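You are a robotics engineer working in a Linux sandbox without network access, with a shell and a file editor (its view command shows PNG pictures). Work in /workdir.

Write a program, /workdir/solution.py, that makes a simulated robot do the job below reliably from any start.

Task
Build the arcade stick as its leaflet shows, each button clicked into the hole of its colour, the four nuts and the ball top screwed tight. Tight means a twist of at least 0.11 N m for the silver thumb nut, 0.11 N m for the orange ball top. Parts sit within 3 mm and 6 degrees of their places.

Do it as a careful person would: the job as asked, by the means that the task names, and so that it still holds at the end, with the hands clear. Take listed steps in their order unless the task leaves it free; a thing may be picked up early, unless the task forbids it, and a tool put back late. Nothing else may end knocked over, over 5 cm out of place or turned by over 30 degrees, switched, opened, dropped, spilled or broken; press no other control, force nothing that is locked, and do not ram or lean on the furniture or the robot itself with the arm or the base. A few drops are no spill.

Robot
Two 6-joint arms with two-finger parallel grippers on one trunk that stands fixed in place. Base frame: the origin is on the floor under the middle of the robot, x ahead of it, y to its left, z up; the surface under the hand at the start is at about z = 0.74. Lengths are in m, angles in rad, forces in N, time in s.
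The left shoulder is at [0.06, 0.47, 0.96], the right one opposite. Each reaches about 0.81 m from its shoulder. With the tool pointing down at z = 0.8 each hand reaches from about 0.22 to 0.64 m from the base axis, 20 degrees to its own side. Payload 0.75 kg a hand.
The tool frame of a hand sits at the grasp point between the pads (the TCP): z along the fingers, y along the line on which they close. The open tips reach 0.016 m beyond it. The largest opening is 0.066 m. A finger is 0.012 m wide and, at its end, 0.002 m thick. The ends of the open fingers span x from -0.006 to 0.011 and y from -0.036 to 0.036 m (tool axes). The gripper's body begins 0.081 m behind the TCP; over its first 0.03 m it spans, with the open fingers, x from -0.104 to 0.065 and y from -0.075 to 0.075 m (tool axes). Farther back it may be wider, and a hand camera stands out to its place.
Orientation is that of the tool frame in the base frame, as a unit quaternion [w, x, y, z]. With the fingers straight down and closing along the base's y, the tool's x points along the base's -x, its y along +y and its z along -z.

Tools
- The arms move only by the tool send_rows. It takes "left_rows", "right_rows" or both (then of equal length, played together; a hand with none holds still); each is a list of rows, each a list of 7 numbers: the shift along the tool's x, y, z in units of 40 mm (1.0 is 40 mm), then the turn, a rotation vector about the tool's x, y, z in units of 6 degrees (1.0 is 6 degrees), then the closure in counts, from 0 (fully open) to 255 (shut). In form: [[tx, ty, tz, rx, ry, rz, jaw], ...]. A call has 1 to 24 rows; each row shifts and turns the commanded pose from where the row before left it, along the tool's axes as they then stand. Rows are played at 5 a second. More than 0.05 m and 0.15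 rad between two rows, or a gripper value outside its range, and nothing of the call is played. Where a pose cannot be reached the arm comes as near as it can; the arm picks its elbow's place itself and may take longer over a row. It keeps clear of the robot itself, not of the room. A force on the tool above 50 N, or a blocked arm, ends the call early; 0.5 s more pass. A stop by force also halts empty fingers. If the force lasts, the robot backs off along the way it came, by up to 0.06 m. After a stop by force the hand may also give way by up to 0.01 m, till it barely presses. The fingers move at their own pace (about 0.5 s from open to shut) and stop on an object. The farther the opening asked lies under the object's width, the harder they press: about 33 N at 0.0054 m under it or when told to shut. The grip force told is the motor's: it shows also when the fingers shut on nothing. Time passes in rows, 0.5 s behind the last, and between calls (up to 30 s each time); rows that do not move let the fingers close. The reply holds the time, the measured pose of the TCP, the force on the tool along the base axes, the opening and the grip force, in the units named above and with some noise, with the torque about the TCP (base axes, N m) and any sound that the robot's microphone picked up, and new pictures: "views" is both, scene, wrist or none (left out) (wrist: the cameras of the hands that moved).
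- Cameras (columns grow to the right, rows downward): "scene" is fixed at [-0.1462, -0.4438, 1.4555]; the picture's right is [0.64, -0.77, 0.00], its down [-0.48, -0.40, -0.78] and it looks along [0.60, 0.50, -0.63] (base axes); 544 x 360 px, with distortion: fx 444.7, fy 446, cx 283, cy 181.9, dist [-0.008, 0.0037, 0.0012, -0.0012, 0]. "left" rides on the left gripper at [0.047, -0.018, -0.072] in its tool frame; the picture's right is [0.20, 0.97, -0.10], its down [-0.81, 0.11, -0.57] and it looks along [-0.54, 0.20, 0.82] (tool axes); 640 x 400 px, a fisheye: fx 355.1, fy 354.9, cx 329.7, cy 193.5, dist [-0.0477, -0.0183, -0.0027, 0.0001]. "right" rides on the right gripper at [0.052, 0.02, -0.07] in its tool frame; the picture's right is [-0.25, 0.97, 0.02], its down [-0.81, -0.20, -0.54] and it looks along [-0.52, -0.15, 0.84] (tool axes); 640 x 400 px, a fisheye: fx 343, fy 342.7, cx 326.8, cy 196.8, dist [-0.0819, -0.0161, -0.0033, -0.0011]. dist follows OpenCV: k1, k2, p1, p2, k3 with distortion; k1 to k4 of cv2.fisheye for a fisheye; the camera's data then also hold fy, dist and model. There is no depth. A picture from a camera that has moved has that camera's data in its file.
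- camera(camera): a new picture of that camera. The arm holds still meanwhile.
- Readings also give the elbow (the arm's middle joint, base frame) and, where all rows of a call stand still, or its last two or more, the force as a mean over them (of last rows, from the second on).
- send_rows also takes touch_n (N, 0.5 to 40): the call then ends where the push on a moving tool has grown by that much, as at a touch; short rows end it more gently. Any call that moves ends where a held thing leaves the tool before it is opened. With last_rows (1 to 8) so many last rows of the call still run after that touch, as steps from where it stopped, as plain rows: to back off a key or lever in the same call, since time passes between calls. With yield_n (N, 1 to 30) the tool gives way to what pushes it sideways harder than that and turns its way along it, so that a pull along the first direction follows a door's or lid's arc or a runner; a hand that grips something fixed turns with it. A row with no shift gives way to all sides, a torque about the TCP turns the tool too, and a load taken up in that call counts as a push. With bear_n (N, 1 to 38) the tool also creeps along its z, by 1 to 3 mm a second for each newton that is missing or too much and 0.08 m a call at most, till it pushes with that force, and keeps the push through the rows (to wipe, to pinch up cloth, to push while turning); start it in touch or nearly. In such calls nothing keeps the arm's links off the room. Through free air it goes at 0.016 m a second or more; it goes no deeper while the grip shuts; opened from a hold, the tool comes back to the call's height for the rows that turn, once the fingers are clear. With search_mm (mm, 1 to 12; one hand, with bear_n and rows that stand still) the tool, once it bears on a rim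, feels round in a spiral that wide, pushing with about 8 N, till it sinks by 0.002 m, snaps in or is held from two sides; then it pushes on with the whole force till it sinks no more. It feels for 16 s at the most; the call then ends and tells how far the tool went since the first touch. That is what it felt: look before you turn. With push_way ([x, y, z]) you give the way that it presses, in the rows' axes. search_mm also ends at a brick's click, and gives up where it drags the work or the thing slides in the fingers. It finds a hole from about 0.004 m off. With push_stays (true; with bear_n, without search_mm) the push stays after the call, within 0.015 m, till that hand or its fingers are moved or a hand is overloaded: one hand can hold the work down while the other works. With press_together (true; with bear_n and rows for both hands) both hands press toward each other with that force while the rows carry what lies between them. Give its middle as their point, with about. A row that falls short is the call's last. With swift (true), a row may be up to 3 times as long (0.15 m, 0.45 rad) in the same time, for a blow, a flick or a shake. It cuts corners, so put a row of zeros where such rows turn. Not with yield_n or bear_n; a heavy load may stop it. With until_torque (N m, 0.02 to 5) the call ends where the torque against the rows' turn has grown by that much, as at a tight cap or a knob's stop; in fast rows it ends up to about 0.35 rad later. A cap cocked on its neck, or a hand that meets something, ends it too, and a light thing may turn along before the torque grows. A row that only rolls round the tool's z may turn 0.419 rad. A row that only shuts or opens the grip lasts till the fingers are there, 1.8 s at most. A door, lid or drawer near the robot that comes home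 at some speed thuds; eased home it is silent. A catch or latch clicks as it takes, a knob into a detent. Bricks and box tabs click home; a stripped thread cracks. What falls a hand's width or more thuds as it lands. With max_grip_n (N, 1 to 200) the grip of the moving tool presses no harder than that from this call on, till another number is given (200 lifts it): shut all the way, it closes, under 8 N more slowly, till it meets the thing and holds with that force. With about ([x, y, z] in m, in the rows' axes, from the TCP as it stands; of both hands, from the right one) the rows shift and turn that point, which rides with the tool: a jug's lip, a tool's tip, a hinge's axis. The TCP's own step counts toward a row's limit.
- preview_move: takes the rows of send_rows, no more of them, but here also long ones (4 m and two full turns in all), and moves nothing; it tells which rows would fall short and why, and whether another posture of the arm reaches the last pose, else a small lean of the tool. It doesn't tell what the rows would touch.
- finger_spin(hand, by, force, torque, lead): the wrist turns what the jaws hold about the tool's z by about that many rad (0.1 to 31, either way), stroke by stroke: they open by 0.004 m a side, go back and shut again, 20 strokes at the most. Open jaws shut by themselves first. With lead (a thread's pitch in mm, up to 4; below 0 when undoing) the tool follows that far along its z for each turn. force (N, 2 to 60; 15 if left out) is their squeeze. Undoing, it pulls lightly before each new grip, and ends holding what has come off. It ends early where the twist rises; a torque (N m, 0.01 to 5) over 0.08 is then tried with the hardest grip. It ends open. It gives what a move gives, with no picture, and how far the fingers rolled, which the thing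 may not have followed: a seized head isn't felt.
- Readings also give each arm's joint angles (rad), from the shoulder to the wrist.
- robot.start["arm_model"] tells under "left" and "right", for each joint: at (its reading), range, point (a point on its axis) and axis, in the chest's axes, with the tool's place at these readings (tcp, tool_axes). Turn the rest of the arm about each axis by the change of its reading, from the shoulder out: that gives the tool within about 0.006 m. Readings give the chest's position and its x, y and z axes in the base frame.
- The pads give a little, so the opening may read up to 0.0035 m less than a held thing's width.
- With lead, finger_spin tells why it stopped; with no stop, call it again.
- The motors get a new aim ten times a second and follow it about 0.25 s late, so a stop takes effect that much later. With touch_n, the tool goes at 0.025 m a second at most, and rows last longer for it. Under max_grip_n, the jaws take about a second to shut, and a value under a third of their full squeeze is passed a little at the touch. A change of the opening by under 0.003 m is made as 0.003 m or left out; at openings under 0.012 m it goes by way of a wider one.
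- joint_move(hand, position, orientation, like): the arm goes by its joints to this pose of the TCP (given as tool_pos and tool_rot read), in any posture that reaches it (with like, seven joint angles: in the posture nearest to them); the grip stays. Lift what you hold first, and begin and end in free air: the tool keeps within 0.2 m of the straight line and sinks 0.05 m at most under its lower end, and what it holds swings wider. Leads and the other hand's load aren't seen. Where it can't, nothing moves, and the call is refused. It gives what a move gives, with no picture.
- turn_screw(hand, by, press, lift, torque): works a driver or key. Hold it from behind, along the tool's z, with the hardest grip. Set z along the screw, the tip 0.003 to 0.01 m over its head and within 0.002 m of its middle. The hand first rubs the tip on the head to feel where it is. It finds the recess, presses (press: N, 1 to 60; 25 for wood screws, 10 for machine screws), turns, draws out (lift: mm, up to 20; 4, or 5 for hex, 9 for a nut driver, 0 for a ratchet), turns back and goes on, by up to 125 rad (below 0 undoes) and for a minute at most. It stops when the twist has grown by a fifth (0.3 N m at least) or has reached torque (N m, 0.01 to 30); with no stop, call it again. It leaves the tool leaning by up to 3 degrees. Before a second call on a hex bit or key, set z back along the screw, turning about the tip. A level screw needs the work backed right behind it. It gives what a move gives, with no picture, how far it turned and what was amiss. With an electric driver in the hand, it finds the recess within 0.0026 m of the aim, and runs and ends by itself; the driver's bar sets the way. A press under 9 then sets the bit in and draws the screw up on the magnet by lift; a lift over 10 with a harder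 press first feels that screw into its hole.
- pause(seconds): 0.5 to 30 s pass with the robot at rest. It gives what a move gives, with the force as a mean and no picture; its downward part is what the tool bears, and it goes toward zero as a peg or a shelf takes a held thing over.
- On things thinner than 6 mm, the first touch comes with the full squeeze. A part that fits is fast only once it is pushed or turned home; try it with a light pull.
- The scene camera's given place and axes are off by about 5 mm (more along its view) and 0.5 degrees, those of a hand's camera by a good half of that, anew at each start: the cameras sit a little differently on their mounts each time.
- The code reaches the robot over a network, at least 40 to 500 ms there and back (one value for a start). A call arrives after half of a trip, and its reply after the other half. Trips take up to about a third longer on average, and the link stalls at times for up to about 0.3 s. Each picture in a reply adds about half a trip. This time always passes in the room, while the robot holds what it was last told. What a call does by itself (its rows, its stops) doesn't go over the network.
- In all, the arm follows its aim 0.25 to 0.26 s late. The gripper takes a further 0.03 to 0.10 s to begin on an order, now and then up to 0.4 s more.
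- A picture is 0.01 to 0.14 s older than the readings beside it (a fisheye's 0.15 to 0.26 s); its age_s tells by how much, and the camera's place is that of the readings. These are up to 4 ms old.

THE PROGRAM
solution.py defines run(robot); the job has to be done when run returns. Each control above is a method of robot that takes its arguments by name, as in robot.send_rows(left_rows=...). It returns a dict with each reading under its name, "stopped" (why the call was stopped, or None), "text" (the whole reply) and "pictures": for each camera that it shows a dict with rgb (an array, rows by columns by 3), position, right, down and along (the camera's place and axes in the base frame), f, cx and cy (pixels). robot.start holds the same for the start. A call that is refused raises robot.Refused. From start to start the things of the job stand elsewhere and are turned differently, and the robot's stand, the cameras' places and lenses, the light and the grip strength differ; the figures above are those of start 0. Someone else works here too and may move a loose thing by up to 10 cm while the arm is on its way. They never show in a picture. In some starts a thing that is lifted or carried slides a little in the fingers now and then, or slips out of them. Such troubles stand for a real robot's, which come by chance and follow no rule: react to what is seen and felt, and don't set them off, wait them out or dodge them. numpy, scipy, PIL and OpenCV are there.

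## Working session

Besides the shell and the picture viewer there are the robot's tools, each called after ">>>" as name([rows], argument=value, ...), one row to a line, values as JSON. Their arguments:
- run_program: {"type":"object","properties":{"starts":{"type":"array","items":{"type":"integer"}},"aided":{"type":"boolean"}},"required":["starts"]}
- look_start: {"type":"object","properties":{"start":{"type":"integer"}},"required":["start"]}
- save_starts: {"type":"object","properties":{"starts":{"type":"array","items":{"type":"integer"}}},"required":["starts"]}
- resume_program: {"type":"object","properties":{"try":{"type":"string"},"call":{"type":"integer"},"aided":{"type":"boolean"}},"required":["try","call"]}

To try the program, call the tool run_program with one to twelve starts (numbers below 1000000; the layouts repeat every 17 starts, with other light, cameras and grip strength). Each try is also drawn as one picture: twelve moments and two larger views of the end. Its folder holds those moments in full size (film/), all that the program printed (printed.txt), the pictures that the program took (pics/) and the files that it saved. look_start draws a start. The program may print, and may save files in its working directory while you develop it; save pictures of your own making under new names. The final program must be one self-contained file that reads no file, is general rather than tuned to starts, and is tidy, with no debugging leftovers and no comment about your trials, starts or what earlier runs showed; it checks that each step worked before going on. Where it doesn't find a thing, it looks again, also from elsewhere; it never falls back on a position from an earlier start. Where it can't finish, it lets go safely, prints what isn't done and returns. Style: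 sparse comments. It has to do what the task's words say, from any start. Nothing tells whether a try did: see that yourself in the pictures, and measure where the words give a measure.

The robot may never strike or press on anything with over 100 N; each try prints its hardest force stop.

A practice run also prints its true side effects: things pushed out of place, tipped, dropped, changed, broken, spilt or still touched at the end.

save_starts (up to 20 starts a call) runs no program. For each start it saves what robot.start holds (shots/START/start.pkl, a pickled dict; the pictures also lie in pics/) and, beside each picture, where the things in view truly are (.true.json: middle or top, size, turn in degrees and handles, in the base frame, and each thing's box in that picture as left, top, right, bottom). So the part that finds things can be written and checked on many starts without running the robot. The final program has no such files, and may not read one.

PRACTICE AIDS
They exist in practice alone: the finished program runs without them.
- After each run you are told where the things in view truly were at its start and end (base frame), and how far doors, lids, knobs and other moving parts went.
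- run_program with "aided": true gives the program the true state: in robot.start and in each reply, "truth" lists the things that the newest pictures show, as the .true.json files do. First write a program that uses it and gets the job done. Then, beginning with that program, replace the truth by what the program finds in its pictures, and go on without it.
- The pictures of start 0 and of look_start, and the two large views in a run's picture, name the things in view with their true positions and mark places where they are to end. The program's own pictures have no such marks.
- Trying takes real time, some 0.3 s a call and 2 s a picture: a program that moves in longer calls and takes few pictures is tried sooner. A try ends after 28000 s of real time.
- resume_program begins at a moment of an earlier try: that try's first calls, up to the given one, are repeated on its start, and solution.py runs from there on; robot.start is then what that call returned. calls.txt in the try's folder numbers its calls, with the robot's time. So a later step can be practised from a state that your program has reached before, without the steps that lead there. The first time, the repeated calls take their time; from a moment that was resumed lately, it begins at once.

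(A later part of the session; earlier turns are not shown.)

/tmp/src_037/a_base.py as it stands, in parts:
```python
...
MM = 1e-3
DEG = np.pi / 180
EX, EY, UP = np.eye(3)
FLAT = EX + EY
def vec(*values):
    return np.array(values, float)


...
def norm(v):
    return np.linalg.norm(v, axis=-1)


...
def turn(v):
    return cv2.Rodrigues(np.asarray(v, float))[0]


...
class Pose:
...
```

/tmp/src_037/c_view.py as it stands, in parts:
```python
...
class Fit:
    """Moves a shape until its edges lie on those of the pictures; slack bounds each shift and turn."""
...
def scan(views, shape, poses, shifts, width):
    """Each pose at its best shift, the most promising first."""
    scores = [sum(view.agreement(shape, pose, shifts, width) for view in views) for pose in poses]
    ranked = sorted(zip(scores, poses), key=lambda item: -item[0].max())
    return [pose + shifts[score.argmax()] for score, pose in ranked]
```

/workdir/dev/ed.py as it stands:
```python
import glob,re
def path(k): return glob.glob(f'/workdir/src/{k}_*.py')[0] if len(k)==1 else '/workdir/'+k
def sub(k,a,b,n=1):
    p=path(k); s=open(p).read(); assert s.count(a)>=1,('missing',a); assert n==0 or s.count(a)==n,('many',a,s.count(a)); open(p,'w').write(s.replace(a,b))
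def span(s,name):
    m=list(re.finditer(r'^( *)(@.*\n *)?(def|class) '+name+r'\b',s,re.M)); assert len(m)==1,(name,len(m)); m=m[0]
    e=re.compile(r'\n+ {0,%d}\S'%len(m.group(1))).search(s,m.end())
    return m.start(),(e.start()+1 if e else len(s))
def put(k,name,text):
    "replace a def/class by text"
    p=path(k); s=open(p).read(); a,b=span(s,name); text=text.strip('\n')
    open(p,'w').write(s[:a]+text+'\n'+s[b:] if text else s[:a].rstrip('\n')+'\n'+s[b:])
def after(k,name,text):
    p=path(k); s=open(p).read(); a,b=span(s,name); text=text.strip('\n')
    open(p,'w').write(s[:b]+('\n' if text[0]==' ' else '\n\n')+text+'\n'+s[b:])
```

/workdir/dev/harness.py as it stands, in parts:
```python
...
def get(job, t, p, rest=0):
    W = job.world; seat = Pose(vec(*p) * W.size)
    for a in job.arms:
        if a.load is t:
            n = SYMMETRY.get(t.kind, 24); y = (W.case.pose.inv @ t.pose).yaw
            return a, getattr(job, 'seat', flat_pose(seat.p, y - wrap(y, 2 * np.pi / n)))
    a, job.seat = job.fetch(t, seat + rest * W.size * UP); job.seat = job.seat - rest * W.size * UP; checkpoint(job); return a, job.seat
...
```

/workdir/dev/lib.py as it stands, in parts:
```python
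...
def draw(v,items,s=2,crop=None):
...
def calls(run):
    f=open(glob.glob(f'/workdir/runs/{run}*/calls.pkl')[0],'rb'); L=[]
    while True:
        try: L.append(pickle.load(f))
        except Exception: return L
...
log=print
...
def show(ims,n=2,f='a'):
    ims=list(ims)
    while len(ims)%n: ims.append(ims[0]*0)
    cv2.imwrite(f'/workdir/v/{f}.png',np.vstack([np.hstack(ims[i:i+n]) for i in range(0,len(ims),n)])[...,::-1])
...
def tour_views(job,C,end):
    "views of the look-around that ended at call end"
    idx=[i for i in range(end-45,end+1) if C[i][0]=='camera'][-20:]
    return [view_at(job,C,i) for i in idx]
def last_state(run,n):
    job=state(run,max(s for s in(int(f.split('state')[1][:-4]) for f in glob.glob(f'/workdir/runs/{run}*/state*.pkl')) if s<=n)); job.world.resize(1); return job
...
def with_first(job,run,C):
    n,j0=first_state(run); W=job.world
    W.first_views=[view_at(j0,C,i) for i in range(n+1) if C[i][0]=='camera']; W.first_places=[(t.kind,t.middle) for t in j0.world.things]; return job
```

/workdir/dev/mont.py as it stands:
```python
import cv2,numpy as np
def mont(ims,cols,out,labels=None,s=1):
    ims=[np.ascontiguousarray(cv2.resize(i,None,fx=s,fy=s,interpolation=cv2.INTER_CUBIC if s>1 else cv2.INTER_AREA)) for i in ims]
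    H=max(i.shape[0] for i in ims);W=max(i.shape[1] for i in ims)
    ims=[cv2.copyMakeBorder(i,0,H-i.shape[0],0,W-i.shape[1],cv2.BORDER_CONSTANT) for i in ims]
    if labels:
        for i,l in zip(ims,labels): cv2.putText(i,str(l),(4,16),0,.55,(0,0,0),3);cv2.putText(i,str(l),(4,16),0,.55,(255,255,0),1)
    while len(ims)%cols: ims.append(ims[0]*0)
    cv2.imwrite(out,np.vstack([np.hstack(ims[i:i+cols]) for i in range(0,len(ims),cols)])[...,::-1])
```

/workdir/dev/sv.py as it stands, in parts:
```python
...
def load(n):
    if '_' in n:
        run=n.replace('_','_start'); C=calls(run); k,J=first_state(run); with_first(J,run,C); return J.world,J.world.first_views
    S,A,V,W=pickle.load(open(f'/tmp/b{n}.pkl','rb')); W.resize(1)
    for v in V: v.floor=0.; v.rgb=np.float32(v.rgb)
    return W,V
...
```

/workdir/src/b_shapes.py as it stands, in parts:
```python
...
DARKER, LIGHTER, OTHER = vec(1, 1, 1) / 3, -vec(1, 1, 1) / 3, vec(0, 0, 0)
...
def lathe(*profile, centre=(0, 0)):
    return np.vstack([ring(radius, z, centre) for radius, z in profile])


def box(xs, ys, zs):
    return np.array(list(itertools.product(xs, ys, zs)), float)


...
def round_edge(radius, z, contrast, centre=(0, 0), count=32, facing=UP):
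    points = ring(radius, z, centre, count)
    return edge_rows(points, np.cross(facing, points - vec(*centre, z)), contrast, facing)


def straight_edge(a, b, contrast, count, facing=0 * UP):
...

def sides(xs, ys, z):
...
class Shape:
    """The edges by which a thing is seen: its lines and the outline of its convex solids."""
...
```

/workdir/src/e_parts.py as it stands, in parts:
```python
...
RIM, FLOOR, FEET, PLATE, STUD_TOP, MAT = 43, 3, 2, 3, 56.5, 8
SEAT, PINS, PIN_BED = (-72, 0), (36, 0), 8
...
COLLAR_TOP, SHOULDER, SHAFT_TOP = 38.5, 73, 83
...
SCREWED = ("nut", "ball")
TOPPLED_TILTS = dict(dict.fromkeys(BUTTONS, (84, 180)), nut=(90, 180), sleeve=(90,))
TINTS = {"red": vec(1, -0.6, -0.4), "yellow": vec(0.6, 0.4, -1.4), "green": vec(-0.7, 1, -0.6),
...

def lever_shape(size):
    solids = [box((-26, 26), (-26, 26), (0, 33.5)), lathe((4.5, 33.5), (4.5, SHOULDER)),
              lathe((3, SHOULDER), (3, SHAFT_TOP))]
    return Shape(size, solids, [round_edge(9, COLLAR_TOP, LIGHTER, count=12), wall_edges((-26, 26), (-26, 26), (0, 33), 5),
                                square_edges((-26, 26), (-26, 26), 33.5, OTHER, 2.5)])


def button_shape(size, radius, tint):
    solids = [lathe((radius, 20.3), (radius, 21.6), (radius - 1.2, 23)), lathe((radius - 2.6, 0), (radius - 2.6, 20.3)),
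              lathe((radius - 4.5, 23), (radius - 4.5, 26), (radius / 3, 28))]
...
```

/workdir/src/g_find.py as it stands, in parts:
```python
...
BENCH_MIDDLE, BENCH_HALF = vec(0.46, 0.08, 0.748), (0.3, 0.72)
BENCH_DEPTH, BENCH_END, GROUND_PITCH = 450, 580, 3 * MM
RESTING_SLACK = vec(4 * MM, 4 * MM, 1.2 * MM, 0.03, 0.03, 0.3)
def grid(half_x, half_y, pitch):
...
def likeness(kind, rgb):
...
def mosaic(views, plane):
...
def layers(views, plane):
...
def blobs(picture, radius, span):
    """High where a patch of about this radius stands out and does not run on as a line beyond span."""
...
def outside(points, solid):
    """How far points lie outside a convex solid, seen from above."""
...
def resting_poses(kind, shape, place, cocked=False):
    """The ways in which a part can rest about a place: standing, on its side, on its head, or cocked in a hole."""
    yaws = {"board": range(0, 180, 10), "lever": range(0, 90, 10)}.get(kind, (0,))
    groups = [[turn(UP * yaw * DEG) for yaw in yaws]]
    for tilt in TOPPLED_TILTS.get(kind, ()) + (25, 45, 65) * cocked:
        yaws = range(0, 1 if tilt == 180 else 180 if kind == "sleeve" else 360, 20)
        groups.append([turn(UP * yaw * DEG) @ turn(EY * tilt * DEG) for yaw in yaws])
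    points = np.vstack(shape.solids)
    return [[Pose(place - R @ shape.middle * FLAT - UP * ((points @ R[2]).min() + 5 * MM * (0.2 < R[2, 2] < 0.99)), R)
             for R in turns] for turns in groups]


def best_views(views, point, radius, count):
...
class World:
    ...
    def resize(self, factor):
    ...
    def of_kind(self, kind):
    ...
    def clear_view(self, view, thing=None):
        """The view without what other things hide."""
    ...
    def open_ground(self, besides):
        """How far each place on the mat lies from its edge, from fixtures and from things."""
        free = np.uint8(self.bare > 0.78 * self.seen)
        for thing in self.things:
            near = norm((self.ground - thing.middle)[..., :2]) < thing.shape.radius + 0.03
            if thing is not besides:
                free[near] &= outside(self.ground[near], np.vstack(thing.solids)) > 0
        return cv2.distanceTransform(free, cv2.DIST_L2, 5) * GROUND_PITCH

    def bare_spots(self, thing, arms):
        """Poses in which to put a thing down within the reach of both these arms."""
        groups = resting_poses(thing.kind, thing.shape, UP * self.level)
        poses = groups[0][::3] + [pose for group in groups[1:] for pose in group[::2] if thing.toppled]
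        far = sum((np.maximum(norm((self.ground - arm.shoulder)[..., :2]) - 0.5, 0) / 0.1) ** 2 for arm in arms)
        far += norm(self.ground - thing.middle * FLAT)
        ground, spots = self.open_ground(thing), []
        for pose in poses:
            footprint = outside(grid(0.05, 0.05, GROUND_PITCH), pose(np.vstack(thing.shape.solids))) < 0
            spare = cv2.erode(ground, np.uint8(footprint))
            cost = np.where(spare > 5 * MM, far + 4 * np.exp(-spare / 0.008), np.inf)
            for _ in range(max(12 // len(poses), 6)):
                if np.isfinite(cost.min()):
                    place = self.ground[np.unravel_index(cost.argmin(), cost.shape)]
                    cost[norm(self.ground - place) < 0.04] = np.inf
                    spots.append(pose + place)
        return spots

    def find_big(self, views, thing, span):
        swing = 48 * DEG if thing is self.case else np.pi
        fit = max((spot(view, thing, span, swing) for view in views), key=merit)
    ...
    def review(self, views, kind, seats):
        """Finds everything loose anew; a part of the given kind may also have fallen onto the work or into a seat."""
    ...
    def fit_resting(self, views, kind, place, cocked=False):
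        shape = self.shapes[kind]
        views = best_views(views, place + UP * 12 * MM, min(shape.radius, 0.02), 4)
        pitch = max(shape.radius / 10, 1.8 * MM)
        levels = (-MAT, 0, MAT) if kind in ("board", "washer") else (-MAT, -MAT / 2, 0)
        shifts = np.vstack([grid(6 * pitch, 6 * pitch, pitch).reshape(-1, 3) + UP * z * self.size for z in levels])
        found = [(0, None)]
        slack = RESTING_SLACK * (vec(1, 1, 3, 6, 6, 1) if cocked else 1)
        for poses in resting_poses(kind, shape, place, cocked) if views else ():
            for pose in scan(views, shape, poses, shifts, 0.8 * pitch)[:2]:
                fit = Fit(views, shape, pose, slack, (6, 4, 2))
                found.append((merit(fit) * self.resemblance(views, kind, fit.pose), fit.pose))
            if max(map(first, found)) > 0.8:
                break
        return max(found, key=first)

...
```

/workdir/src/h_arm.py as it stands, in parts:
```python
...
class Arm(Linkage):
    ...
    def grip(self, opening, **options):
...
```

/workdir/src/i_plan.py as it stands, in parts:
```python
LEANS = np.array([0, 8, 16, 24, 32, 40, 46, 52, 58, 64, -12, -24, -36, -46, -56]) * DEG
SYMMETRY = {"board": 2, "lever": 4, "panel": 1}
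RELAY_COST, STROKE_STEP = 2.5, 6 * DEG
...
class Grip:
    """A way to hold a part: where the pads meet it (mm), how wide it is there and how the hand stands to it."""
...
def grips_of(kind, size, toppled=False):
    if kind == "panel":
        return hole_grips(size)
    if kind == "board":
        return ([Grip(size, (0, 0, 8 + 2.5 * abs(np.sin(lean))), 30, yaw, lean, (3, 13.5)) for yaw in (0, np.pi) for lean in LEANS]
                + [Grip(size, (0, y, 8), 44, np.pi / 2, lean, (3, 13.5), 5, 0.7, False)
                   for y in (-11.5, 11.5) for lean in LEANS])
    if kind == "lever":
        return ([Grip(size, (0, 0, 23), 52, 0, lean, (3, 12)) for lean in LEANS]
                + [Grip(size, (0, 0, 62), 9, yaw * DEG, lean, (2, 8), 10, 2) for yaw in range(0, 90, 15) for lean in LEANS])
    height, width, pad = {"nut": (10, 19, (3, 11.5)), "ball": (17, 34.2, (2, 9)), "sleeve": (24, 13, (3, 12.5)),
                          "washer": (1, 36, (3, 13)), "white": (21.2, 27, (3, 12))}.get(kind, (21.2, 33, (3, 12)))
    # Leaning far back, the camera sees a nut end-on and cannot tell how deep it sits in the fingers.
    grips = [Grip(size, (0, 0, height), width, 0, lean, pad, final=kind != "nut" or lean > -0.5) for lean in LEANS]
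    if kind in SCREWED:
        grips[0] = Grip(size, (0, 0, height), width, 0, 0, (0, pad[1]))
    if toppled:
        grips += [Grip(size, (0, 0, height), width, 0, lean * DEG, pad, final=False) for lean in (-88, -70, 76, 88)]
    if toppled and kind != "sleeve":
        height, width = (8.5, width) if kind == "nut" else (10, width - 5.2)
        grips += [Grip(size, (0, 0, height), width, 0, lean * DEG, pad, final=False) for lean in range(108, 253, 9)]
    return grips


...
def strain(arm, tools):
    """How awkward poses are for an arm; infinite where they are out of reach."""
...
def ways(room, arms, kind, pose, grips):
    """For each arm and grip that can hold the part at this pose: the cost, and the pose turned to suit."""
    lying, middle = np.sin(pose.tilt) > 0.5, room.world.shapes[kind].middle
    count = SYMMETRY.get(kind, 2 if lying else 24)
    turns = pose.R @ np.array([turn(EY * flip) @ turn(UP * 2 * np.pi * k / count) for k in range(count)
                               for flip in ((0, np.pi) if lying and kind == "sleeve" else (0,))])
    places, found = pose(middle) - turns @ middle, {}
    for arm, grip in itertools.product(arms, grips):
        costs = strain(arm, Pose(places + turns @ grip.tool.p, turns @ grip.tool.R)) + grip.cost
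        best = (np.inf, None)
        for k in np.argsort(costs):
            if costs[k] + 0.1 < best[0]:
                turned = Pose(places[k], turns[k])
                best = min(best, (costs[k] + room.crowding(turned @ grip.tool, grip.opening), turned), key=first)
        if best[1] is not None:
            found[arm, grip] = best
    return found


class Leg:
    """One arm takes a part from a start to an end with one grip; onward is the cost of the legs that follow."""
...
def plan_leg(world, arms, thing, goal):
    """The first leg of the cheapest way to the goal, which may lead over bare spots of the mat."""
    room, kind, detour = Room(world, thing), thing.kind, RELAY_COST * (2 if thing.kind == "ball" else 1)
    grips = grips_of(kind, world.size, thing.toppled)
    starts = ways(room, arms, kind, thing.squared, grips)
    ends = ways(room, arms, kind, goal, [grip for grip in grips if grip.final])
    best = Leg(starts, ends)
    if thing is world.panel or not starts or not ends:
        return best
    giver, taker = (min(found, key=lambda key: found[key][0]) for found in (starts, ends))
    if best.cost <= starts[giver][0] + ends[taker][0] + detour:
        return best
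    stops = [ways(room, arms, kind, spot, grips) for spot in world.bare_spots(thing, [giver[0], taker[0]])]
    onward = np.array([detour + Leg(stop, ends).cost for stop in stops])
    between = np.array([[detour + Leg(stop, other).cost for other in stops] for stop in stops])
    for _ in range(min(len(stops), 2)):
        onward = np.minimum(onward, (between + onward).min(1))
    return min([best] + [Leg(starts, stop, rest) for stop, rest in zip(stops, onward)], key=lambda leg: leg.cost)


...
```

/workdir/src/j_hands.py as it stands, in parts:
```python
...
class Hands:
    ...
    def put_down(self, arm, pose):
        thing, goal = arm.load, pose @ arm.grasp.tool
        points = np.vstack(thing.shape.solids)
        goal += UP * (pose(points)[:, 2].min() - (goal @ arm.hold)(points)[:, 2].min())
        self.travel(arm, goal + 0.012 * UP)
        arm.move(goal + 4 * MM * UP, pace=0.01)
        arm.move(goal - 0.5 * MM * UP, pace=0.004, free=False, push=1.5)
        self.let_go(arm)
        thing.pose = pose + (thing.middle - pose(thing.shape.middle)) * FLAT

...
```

View /workdir/v/a.png

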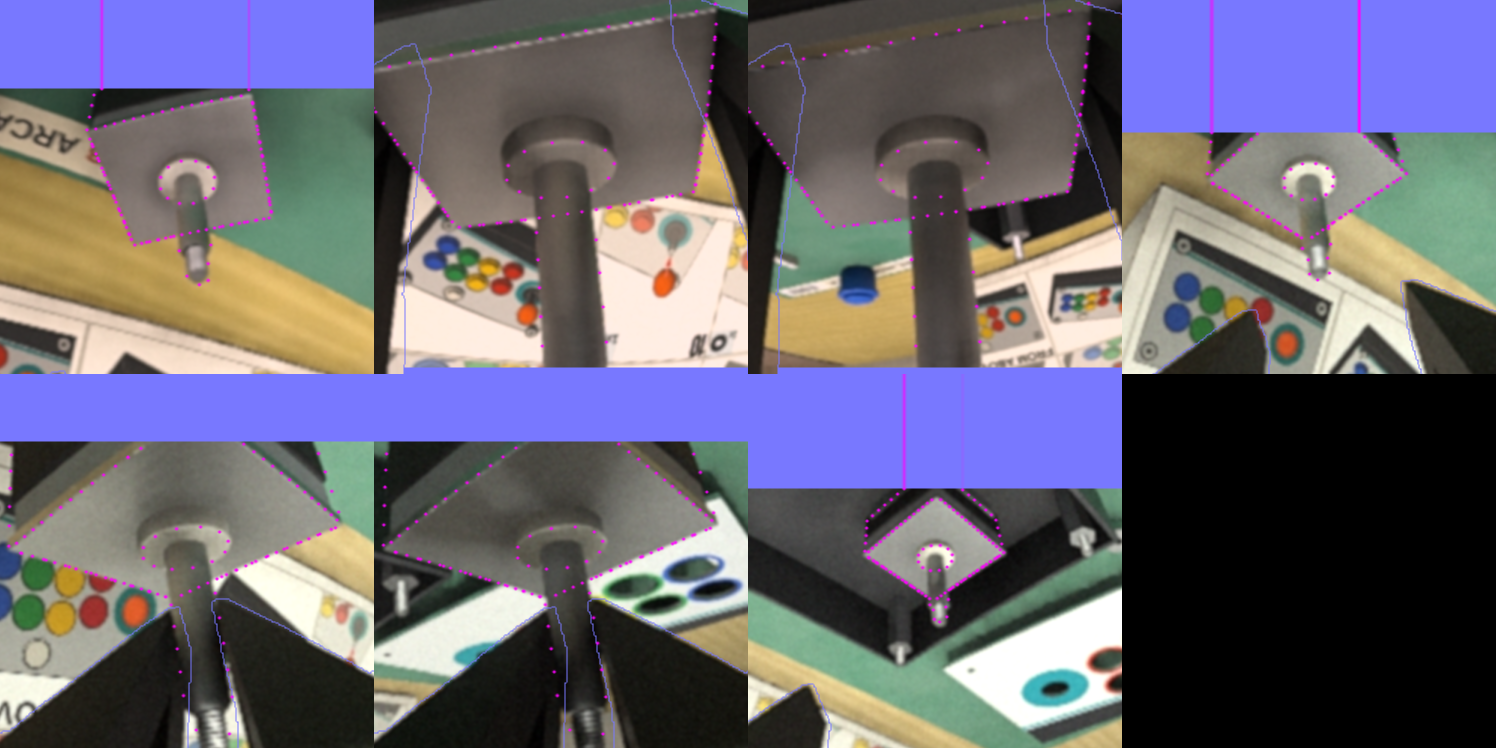

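```bash
cd /workdir && export OMP_NUM_THREADS=1 && cat > /tmp/e2.py <<'E'
import sys; sys.path.insert(0,'dev')
from ed import *
put('e','lever_shape','''
def lever_shape(size):
    solids = [box((-26, 26), (-26, 26), (0, 33.5)), lathe((4.5, 33.5), (4.5, SHOULDER)),
              lathe((3, SHOULDER), (3, SHAFT_TOP))]
    lines = [straight_edge(a, b, OTHER, 20, UP) for a, b in sides((-26, 26), (-26, 26), 33.5)]
    shape = Shape(size, solids, lines + [round_edge(9, COLLAR_TOP, LIGHTER, count=12)], OTHER)
    shape.middle = UP * 22 * size
    return shape
''')
sub('e','nut=(90, 180), sleeve=(90,))','nut=(90, 180), sleeve=(90,), lever=(90,))')
sub('g','''        found = [(0, None)]
        slack = RESTING_SLACK * (vec(1, 1, 3, 6, 6, 1) if cocked else 1)
        for poses in resting_poses(kind, shape, place, cocked) if views else ():
            for pose in scan(views, shape, poses, shifts, 0.8 * pitch)[:2]:
                fit = Fit(views, shape, pose, slack, (6, 4, 2))
''','''        found, cocked = [(0, None)], cocked or kind == "lever"
        for poses in resting_poses(kind, shape, place, cocked) if views else ():
            for pose in scan(views, shape, poses, shifts, 0.8 * pitch)[:2]:
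                fit = (Fit(views, shape, pose, RESTING_SLACK * (1, 1, 3, 6, 6, 1), (10, 6, 4, 2)) if cocked and pose.tilt
                       else Fit(views, shape, pose, RESTING_SLACK, (6, 4, 2)))
''')
sub('g','on its head, or cocked in a hole."""','on its head, or cocked."""')
sub('i','count = SYMMETRY.get(kind, 2 if lying else 24)','count = 2 if lying else SYMMETRY.get(kind, 24)')
sub('i','''        return ([Grip(size, (0, 0, 23), 52, 0, lean, (3, 12)) for lean in LEANS]
''','''        return ([Grip(size, (0, 0, 23), 52, 0, lean, (3, 12)) for lean in LEANS]
                + [Grip(size, (0, 0, 20), 52, 0, lean, (3, 12), final=False) for lean in CROSS_LEANS if toppled]
''')
sub('i','''        grips += [Grip(size, (0, 0, height), width, 0, lean * DEG, pad, final=False) for lean in (-88, -70, 76, 88)]''','''        grips += [Grip(size, (0, 0, height), width, 0, lean, pad, final=False) for lean in CROSS_LEANS]''')
sub('i','''SYMMETRY = {''','''CROSS_LEANS = vec(-88, -70, 76, 88) * DEG
SYMMETRY = {''')
# roomier put-down spots
put('g','bare_spots','''
    def bare_spots(self, thing, arms):
        """Poses in which to put a thing down within the reach of both these arms, each with a cost for being cramped."""
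        groups = resting_poses(thing.kind, thing.shape, UP * self.level)
        poses = groups[0][::2] + [pose for group in groups[1:] for pose in group[::2] if thing.toppled]
        far = sum((np.maximum(norm((self.ground - arm.shoulder)[..., :2]) - 0.5, 0) / 0.1) ** 2 for arm in arms)
        far += norm(self.ground - thing.middle * FLAT)
        ground, spots = self.open_ground(thing), []
        for pose in poses:
            footprint = outside(grid(0.066, 0.066, GROUND_PITCH), pose(np.vstack(thing.shape.solids))) < 0
            spare = cv2.erode(ground, np.uint8(footprint))
            cramped = np.where(spare > 5 * MM, 12 * np.exp(-spare / 0.005), np.inf)
            cost = far + cramped
            for _ in range(max(12 // len(poses), 4)):
                if np.isfinite(cost.min()):
                    cell = np.unravel_index(cost.argmin(), cost.shape)
                    cost[norm(self.ground - self.ground[cell]) < 0.04] = np.inf
                    spots.append((pose + self.ground[cell], cramped[cell]))
        return spots
''')
sub('g','''                free[near] &= outside(self.ground[near], np.vstack(thing.solids)) > 0
''','''                free[near] &= outside(self.ground[near], np.vstack(thing.solids)) > 4 * MM * (thing is self.case)
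''')
sub('i','''    stops = [ways(room, arms, kind, spot, grips) for spot in world.bare_spots(thing, [giver[0], taker[0]])]
    onward = np.array([detour + Leg(stop, ends).cost for stop in stops])
    between = np.array([[detour + Leg(stop, other).cost for other in stops] for stop in stops])
    for _ in range(min(len(stops), 2)):
        onward = np.minimum(onward, (between + onward).min(1))
''','''    spots = world.bare_spots(thing, [giver[0], taker[0]])
    stops, tolls = [ways(room, arms, kind, spot, grips) for spot, _ in spots], vec(*[detour + cost for _, cost in spots])
    onward = tolls + [Leg(stop, ends).cost for stop in stops]
    between = np.array([[Leg(stop, other).cost for other in stops] for stop in stops])
    for _ in range(min(len(stops), 2)):
        onward = np.minimum(onward, tolls + (between + onward).min(1))
''')
sub('j','''        goal += UP * (pose(points)[:, 2].min() - (goal @ arm.hold)(points)[:, 2].min())
''','''        goal += UP * (pose(points)[:, 2].min() - (goal @ arm.hold)(points)[:, 2].min())
        goal += FLAT * (pose(thing.shape.middle) - (goal @ arm.hold)(thing.shape.middle))
''')
E
python3 /tmp/e2.py && cat > /tmp/t4.py <<'E'
import sys; sys.path.insert(0,'/workdir/dev')
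from lib import *
import re
run='039_start125'; C=calls(run); ims=[]
ends=[int(l.split('@')[0]) for l in open(f'/workdir/runs/{run}/log.txt') if 'looked around' in l]
for e in ends[:5]:
    job=with_first(last_state(run,e),run,C); W=job.world; V=tour_views(job,C,e); t0=time.time()
    W.review(V,'lever',[Pose(vec(*SEAT,FLOOR)*W.size)])
    for t in W.of_kind('lever'):
        print(e,t.merit,t.middle/MM,t.pose.tilt/DEG,len(W.things),time.time()-t0)
        if len(ims)<8: ims+=[draw(v,[(t.shape,t.pose)],2,(t.middle,90)) for v in best_views(V,t.middle,.02,2)]
        goal=W.case.pose@Pose(vec(*SEAT,FLOOR)*W.size)
        for i in range(3):
            l=plan_leg(W,job.arms,t,goal)
            if not np.isfinite(l.cost): print('  none'); break
            print('  ',l.arm.side,round(l.grip.lean/DEG),l.grip.width,l.cost,l.end.p/MM,l.end.tilt/DEG,time.time()-t0); t.pose=l.end
            if l.final: break
show(ims,4)
E
python3 /tmp/t4.py 2>&1 | grep -v "rej\|review"
```

```text
   fallen? lever []
221 0.7567963382533092 [390.18 -13.58 784.19] 31.08188451311465 20 22.476600408554077
   left -12 0.050697073393685066 1.2528327365751295 [522.8  110.86 757.72] 0.0 22.567084074020386
   fallen? lever []
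265 0.7963009701973107 [390.6  -14.09 782.97] 31.41939888958277 20 23.947476625442505
   left -12 0.050697073393685066 1.267483170447208 [522.4  110.63 756.85] 0.0 24.037347316741943
   fallen? lever []
   fallen? lever []
   fallen? lever []
502 0.5539482186408929 [376.75  -0.36 781.08] 73.4926812801751 19 25.84459948539734
   left -36 0.050697073393685066 4.286097978639116 [509.54 115.12 756.91] 0.0 27.771268129348755
```

View /workdir/v/a.png

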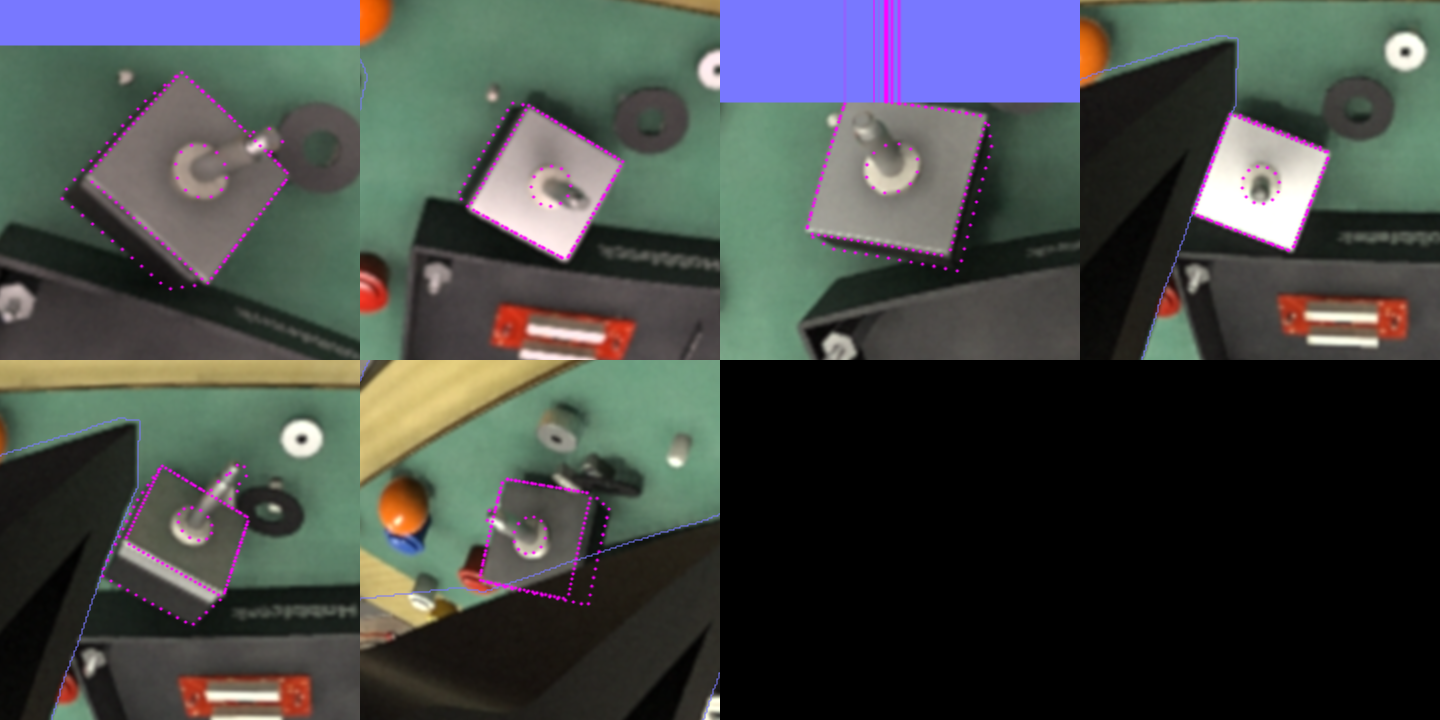

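```bash
cd /workdir && export OMP_NUM_THREADS=1 && cat > /tmp/t5.py <<'E'
import sys; sys.path.insert(0,'/workdir/dev')
from lib import *
run='039_start125'; C=calls(run); ims=[]
ends=[int(l.split('@')[0]) for l in open(f'/workdir/runs/{run}/log.txt') if 'looked around' in l]
for e in ends[2:]:
    job=with_first(last_state(run,e),run,C); W=job.world; V=tour_views(job,C,e); W.things=[t for t in W.things if t.kind!='lever']; sh=W.shapes['lever']
    V=[W.clear_view(v) for v in V]
    plane = grid(*BENCH_HALF, 2 * MM) + vec(*BENCH_MIDDLE[:2], W.level); P=layers(V,plane); pitch=2*MM
    score=blobs(likeness('lever', P[33]), sh.radius / pitch, sh.span / pitch)
    peaks = (score == ndimage.maximum_filter(score, int(sh.radius / pitch) * 2 + 1)) & (score > 0.03)
    pl=plane[peaks][np.argsort(-score[peaks])]; d=norm(pl[:,:2]-(.377,0)); i=d.argmin()
    g,p=W.fit_resting(V,'lever',pl[i]); g2,p2=W.fit_resting(V,'lever',vec(.377,0,W.level))
    print(e,i,d[i],g,p.tilt/DEG,g2,p2.tilt/DEG,p2(sh.middle)/MM,p2.R[2])
    if len(ims)<8: ims+=[draw(v,[(sh,p2)],2,(p2(sh.middle),90)) for v in best_views(V,p2(sh.middle),.02,4)]
show(ims,4)
E
python3 /tmp/t5.py; cat dev/svall.sh
```

```text
414 0 0.0036055512754639926 0.40801365901332265 63.11400537131882 0.3937949440647162 62.73346880757754 [379.7   -1.66 779.64] [-0.89 -0.03  0.46]
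458 0 0.006403124237432854 0.3248386198970241 87.24335699646497 0.3284844547211026 87.12680419642089 [383.29  -3.58 778.21] [-1.    0.05  0.05]
502 0 0.0036055512754639926 0.5259582297078386 68.66533379739664 0.5335941469614573 69.23900384929934 [377.74  -0.97 781.53] [-0.94  0.01  0.35]
546 0 0.0036055512754639926 0.39834934892630197 62.566863142678386 0.4018084639967833 63.31409569536802 [379.35  -1.59 780.43] [-0.89 -0.03  0.45]
590 0 0.006403124237432854 0.3379706690404875 66.61464358363523 0.3498035914244969 69.7523627210299 [377.17  -1.42 783.22] [-0.94  0.02  0.35]
cd /workdir/dev; export OMP_NUM_THREADS=1
timeout 570 python3 sv.py 102 103 104 105 106 107 108 109 034_119 034_121 036_116 036_128 > /tmp/p1 2>&1 &  timeout 570 python3 sv.py 110 111 112 113 114 115 117 118 037_120 037_130 037_135 037_145 > /tmp/p2 2>&1; wait; cat /tmp/p1 /tmp/p2 | tail -30
```

View /workdir/v/a.png

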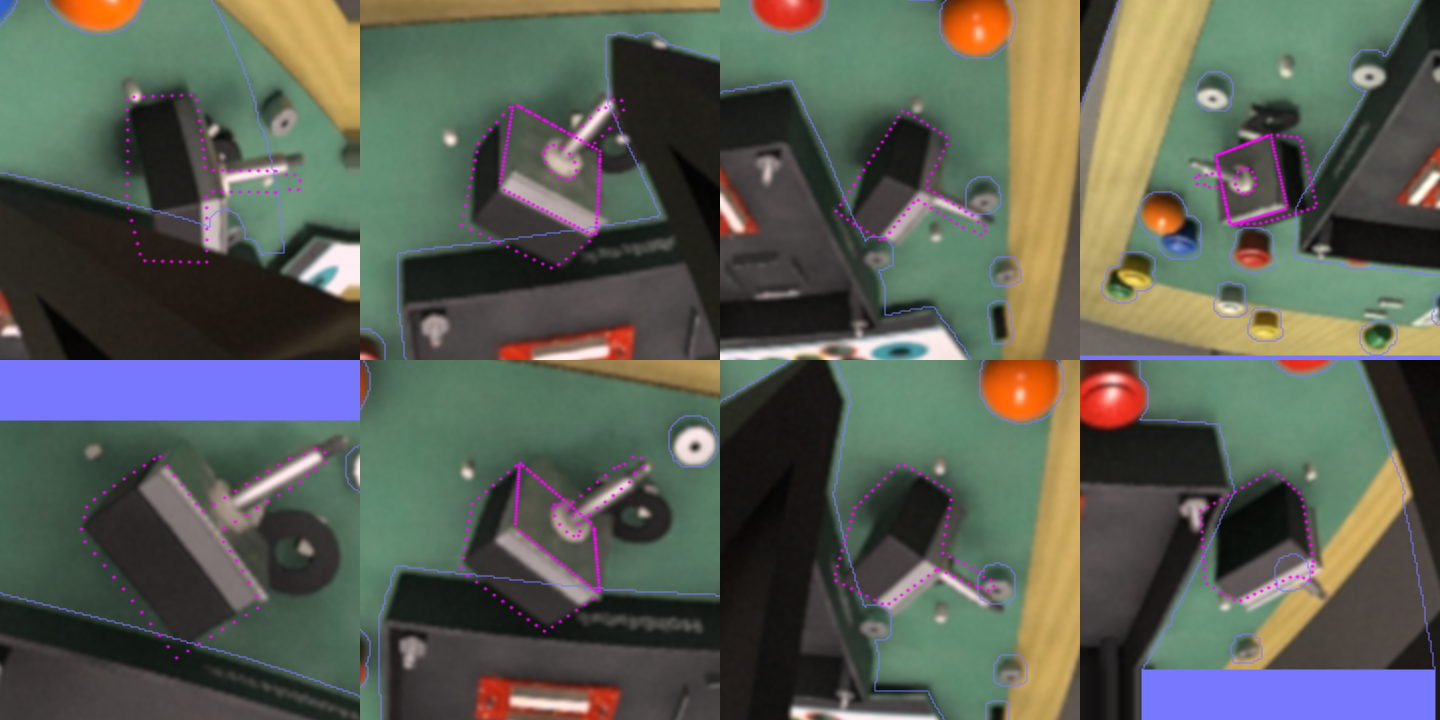

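```bash
cd /workdir && export OMP_NUM_THREADS=1 && cat > /tmp/t6.py <<'E'
import sys; sys.path.insert(0,'/workdir/dev')
from lib import *
run='039_start125'; C=calls(run); ims=[]; V=[]
for e in (414,458,502):
    job=last_state(run,e); W=job.world; V+=best_views(tour_views(job,C,e),vec(.377,0,.78),.03,4)
def lev(b,p,h0,h1):
    solids = [box((-p, p), (-p, p), (h1, 33.5)),box((-b, b), (-b, b), (h0, h1)), lathe((4.5, 33.5), (4.5, SHOULDER)), lathe((3, SHOULDER), (3, SHAFT_TOP))]
    lines = [straight_edge(a, b, OTHER, 20, UP) for a, b in sides((-p, p), (-p, p), 33.5)]
    s=Shape(W.size, solids, lines + [round_edge(9, COLLAR_TOP, LIGHTER, count=12)], OTHER); s.middle=UP*22*W.size; return s
sh=lev(26,26,0,32); best=None
for yaw in range(110,160,8):
  for t in (68,76,84):
    R=turn(UP*yaw*DEG)@turn(EY*t*DEG); p=Pose(vec(.367,.013,.787)-R@(UP*41.5*W.size),R)
    f=Fit(V,sh,p,[8*MM]*3+[.3]*3,(10,6,4,3,2))
    if best is None or f.support>best.support: best=f
print(best.support,best.pose.tilt/DEG,best.pose(UP*41.5*W.size),best.pose.R[2])
for b,p,h0 in itertools.product((24,25,26),(26,27),(0,2,4)):
    f=Fit(V,lev(b,p,h0,32),best.pose,[8*MM]*3+[.3]*3,(4,3,2)); print(b,p,h0,round(f.support,2),end=' | ')
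show([draw(v,[(sh,best.pose)],2.5,(best.pose(UP*.035),80)) for v in V[:8]],4)
E
python3 /tmp/t6.py
```

```text
0.6184811784838351 75.58306428328362 [0.36 0.01 0.79] [-0.97 -0.    0.25]
24 26 0 0.52 | 24 26 2 0.47 | 24 26 4 0.43 | 24 27 0 0.48 | 24 27 2 0.43 | 24 27 4 0.39 | 25 26 0 0.59 | 25 26 2 0.53 | 25 26 4 0.46 | 25 27 0 0.54 | 25 27 2 0.48 | 25 27 4 0.42 | 26 26 0 0.62 | 26 26 2 0.57 | 26 26 4 0.49 | 26 27 0 0.59 | 26 27 2 0.54 | 26 27 4 0.46 | 
```

View /workdir/v/a.png

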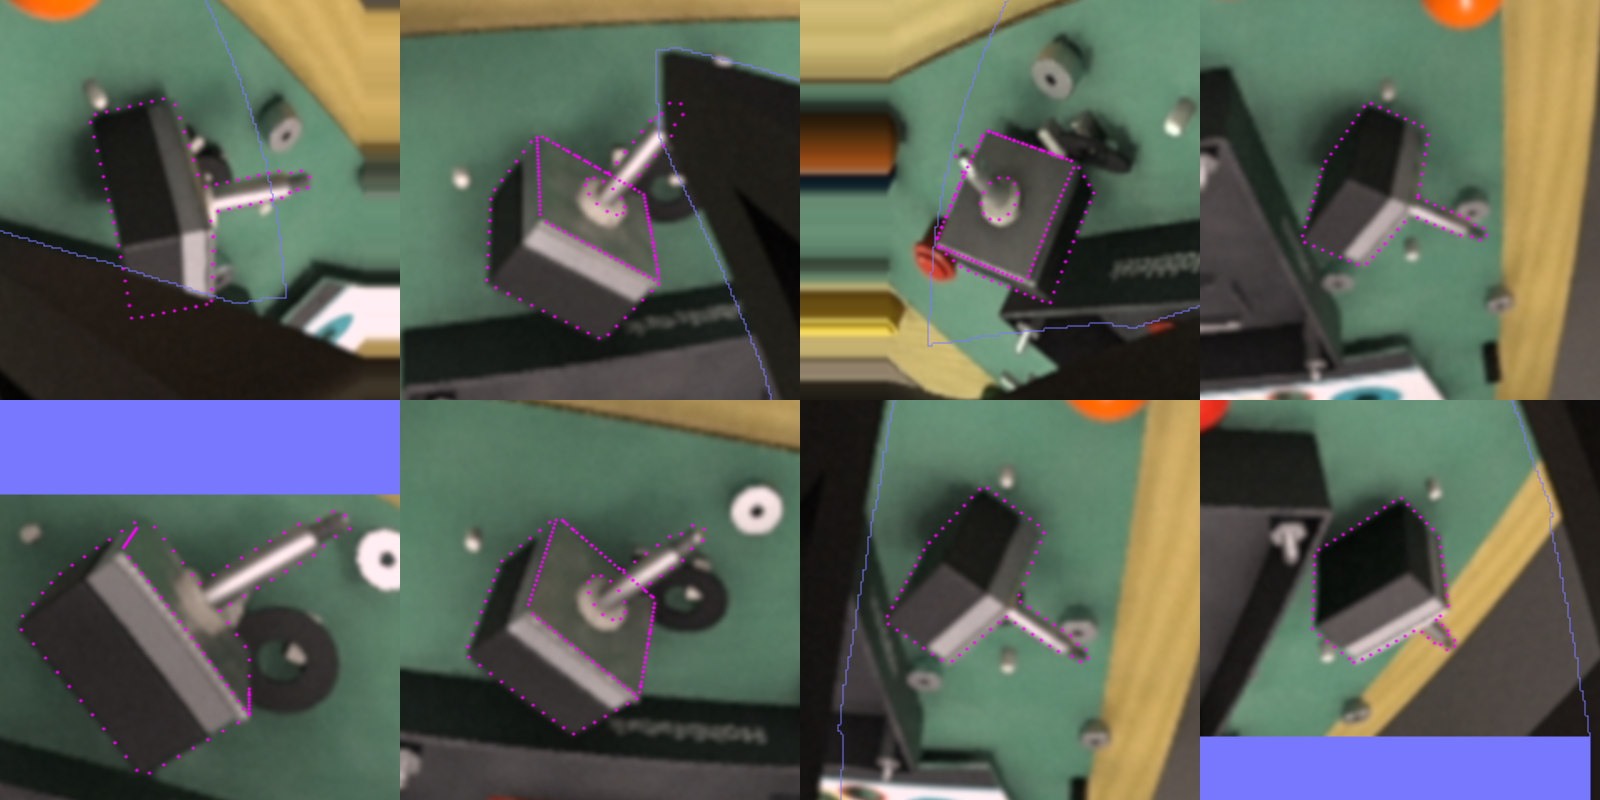

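```bash
cd /workdir && export OMP_NUM_THREADS=1 && python3 - <<'E'
import sys; sys.path.insert(0,'dev')
from ed import *
sub('e','lever=(90,))','lever=(90, 78))')
E
python3 /tmp/t5.py & (cd dev; python3 plan0.py 102 103 104 105 106 107 108 109 110 111 112 113 114 115 117 118 036_116 039_125 | cut -c1-200); wait
```

```text
414 0 0.0036055512754639926 0.5951058285885654 75.41844036171449 0.3937949440647162 62.73346880757754 [379.7   -1.66 779.64] [-0.89 -0.03  0.46]
458 0 0.006403124237432854 0.47844757349372474 76.42247722993282 0.477002485133199 76.43080955517638 [385.41  -6.32 779.36] [-0.97  0.02  0.23]
502 0 0.0036055512754639926 0.653751130099416 75.65341406813829 0.6548840218629457 75.66020950817106 [376.63  -0.17 781.7 ] [-0.97  0.    0.25]
546 0 0.0036055512754639926 0.5809147565996943 75.39058517871591 0.4018084639967833 63.31409569536802 [379.35  -1.59 780.43] [-0.89 -0.03  0.45]
590 0 0.006403124237432854 0.5676753574424152 75.87324816814564 0.46892254990403065 76.7125063481826 [385.59  -6.44 779.69] [-0.97  0.02  0.23]
0 boa:r-36(4) lev:r46*(14)l8(1) pan:l8(1) nut:l40(5)[r40 1.5] 5
1 boa:r16(2) lev:r8(7)l32(4) pan:l32(3) nut:l32(3)[l40 0.7] bal:r46(5)[l32 1.8] 2
2 boa:r8(5)l16(1) lev:r24(6)l0(1) pan:l0(1) 4
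3 boa:r8(5)l16(2) lev:l40*(8) pan:l0(1) nut:l32(3)[l40 1.5] nut_l-88(8)l46(5)[l0 5.8] blu_r40(5) 6
4 boa:r32(3) lev:r8(5)l16(1) pan:l0(1) nut:l24(3)[r32 1.8] 4
5 boa:r0(5)l16(1) lev:l40*(8) pan:l0(1) nut:l32(3)[r40 1.6] 5
6 boa:r-24(3) lev:r32(7)l8(1) pan:l16(2) nut:r40(4)[r32 1.8] nut:l16(1)[l24 2.0] gre_r40(5) 3
7 boa:r24(2) lev:r16(7)l-12(1) pan:l0(1) nut:l32(3)[r32 2.0] bal:r46(5)[l0 5.8] 2
8 boa:r16(1) lev:r-46(7) pan:l8(1) nut:r24(2)[r16 2.0] 2
9 boa:r0(10)l40(6) lev:r-24(7)l16(2) pan:l16(2) nut:l40(5)[r40 1.2] nut:l24(2)[l32 1.8] gre:r40(5) whi_r52(7) 6
10 boa:r-12(5)l24(2) lev:l16(2) pan:l0(1) nut:l-24(5)[l32 1.7] whi_r46(5) 4
11 boa:r32(8)l0(0) lev:l32(3) pan:l0(1) red_r88(7)l-46(4) gre_r-46(7)l0(1) whi_r88(8)l-46(5) sle_l76(8)l-46(4) 7
12 boa:r0(5)l16(1) lev:l24(5) pan:l0(1) nut:l24(2)[l32 1.7] 3
13 boa:r24(2) lev:r40*(8) pan:l32(6) nut:l32(3)[l40 0.7] bal:r46(5)[l32 1.8] 2
15 boa:r16(2) lev:r40*(8) pan:l16(2) nut:l24(2)[l32 1.9] sle_r-56(5) 2
16 boa:r32(8)l16(1) lev:l52*(12) pan:l0(1) nut:l32(3)[l40 1.4] 4
14 boa:r0(5)l24(2) lev:r16(6)l16(2) pan:l0(1) nut:l32(3)[r32 1.8] red:r46(6) 5
6 boa:r-24(3) lev:r32(7)l8(1) pan:l16(2) nut:r40(4)[r32 1.8] nut:l16(1)[l24 2.0] gre_r46(4) 3
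```

```bash
cd /workdir && export OMP_NUM_THREADS=1 && grep -h "LEG lever\|LEG board" runs/035_start119/log.txt runs/034_start119/log.txt runs/037_start135/log.txt runs/037_start145/log.txt runs/037_start130/log.txt | cut -c1-130; cat > /tmp/t7.py <<'E'
import sys; sys.path.insert(0,'/workdir/dev')
from lib import *
ims=[]
for n in (102,103,108,111,113,118):
    S,A,V,W=pickle.load(open(f'/tmp/b{n}.pkl','rb')); arms=list(A.values()); W.resize(1); W.misses=[]
    plane=(grid(.25,.25,.001)+vec(.47,-.02,W.level)).transpose(1,0,2)[::-1,::-1].copy(); im=mosaic(V,plane).clip(0,255).astype(np.uint8).copy()
    def px(P): return (-(P[:,:2]-plane[0,0,:2])[:,::-1]/.001).astype(np.int32)
    for k,p in [('board',(*PINS,PIN_BED)),('lever',(*SEAT,FLOOR))]:
        seat=Pose(vec(*p)*W.size); goal=W.case.pose@seat; t=W.of_kind(k)[0]
        for i in range(3):
            l=plan_leg(W,arms,t,goal); g=W.open_ground(t); t.pose=l.end
            print(n%17,k,l.arm.side,round(l.grip.lean/DEG),l.grip.cost,round(l.cost,1),'strain',strain(l.arm,l.start@l.grip.tool).round(1),strain(l.arm,l.end@l.grip.tool).round(1),'spare',g[outside(W.ground,np.vstack(t.solids))<0].min().round(4))
            cv2.polylines(im,[cv2.convexHull(px(t.solids[0]))],True,(255,0,255))
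            if l.final: break
        t.pose=goal; t.seat=seat
    ims.append(im)
show(ims,3)
E
python3 /tmp/t7.py
```

```text
45@78 LEG board right -36 True [ 567.32 -243.08  758.6 ] [516.43  43.07 759.99] 4.419
64@121 LEG lever right 46 False [643.84 -28.3  749.8 ] [349.   -49.   750.08] 7.938
76@148 LEG lever left 8 True [348.19 -49.18 750.08] [522.58 150.62 754.87] 0.406
45@83 LEG board right 32 False [ 621.13 -145.34  751.96] [382.   -55.   743.15] 6.643
62@132 LEG board left 16 True [381.87 -55.98 743.15] [523.71 117.43 753.01] 1.21
97@204 LEG lever left 52 True [647.37   1.2  742.9 ] [521.64 223.34 747.9 ] 11.467
45@85 LEG board right 0 False [ 567.16 -203.84  751.35] [ 343.   -178.    743.72] 9.201
62@136 LEG board left 40 True [ 342.43 -177.08  743.72] [547.66  60.5  753.29] 6.029
84@179 LEG lever right 24 False [556.92 -74.91 742.82] [421.    -4.   743.72] 5.877
101@220 LEG lever left 16 True [419.77  -3.31 743.72] [572.57 160.   748.71] 1.519
45@78 LEG board right 32 False [569.62 -11.02 750.72] [349.   -4.  742.3] 7.565
58@122 LEG board left 0 True [348.12  -2.68 742.3 ] [462.12 235.3  751.55] 0.498
77@155 LEG lever left -24 True [594.78  81.95 742.74] [449.69 334.41 746.61] 2.588Traceback (most recent call last):
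  File "/tmp/t7.py", line 6, in <module>
    plane=(grid(.25,.25,.001)+vec(.47,-.02,W.level)).transpose(1,0,2)[::-1,::-1].copy(); im=mosaic(V,plane).clip(0,255).astype(np.uint8).copy()
                                                                                            ~~~~~~^^^^^^^^^
  File "/workdir/dev/../src/g_find.py", line 96, in mosaic
    rgb, free = view.sample(plane)
                ~~~~~~~~~~~^^^^^^^
  File "/workdir/dev/../src/c_view.py", line 56, in sample
    return self.pixels(self.project(points))
           ~~~~~~~~~~~^^^^^^^^^^^^^^^^^^^^^^
  File "/workdir/dev/../src/c_view.py", line 60, in pixels
    return (cv2.remap(self.rgb, uv, None, cv2.INTER_LINEAR, borderMode=cv2.BORDER_REPLICATE),
            ~~~~~~~~~^^^^^^^^^^^^^^^^^^^^^^^^^^^^^^^^^^^^^^^^^^^^^^^^^^^^^^^^^^^^^^^^^^^^^^^
cv2.error: OpenCV(4.12.0) /io/opencv/modules/imgproc/src/imgwarp.cpp:1807: error: (-215:Assertion failed) ifunc != 0 in function 'remap'
```

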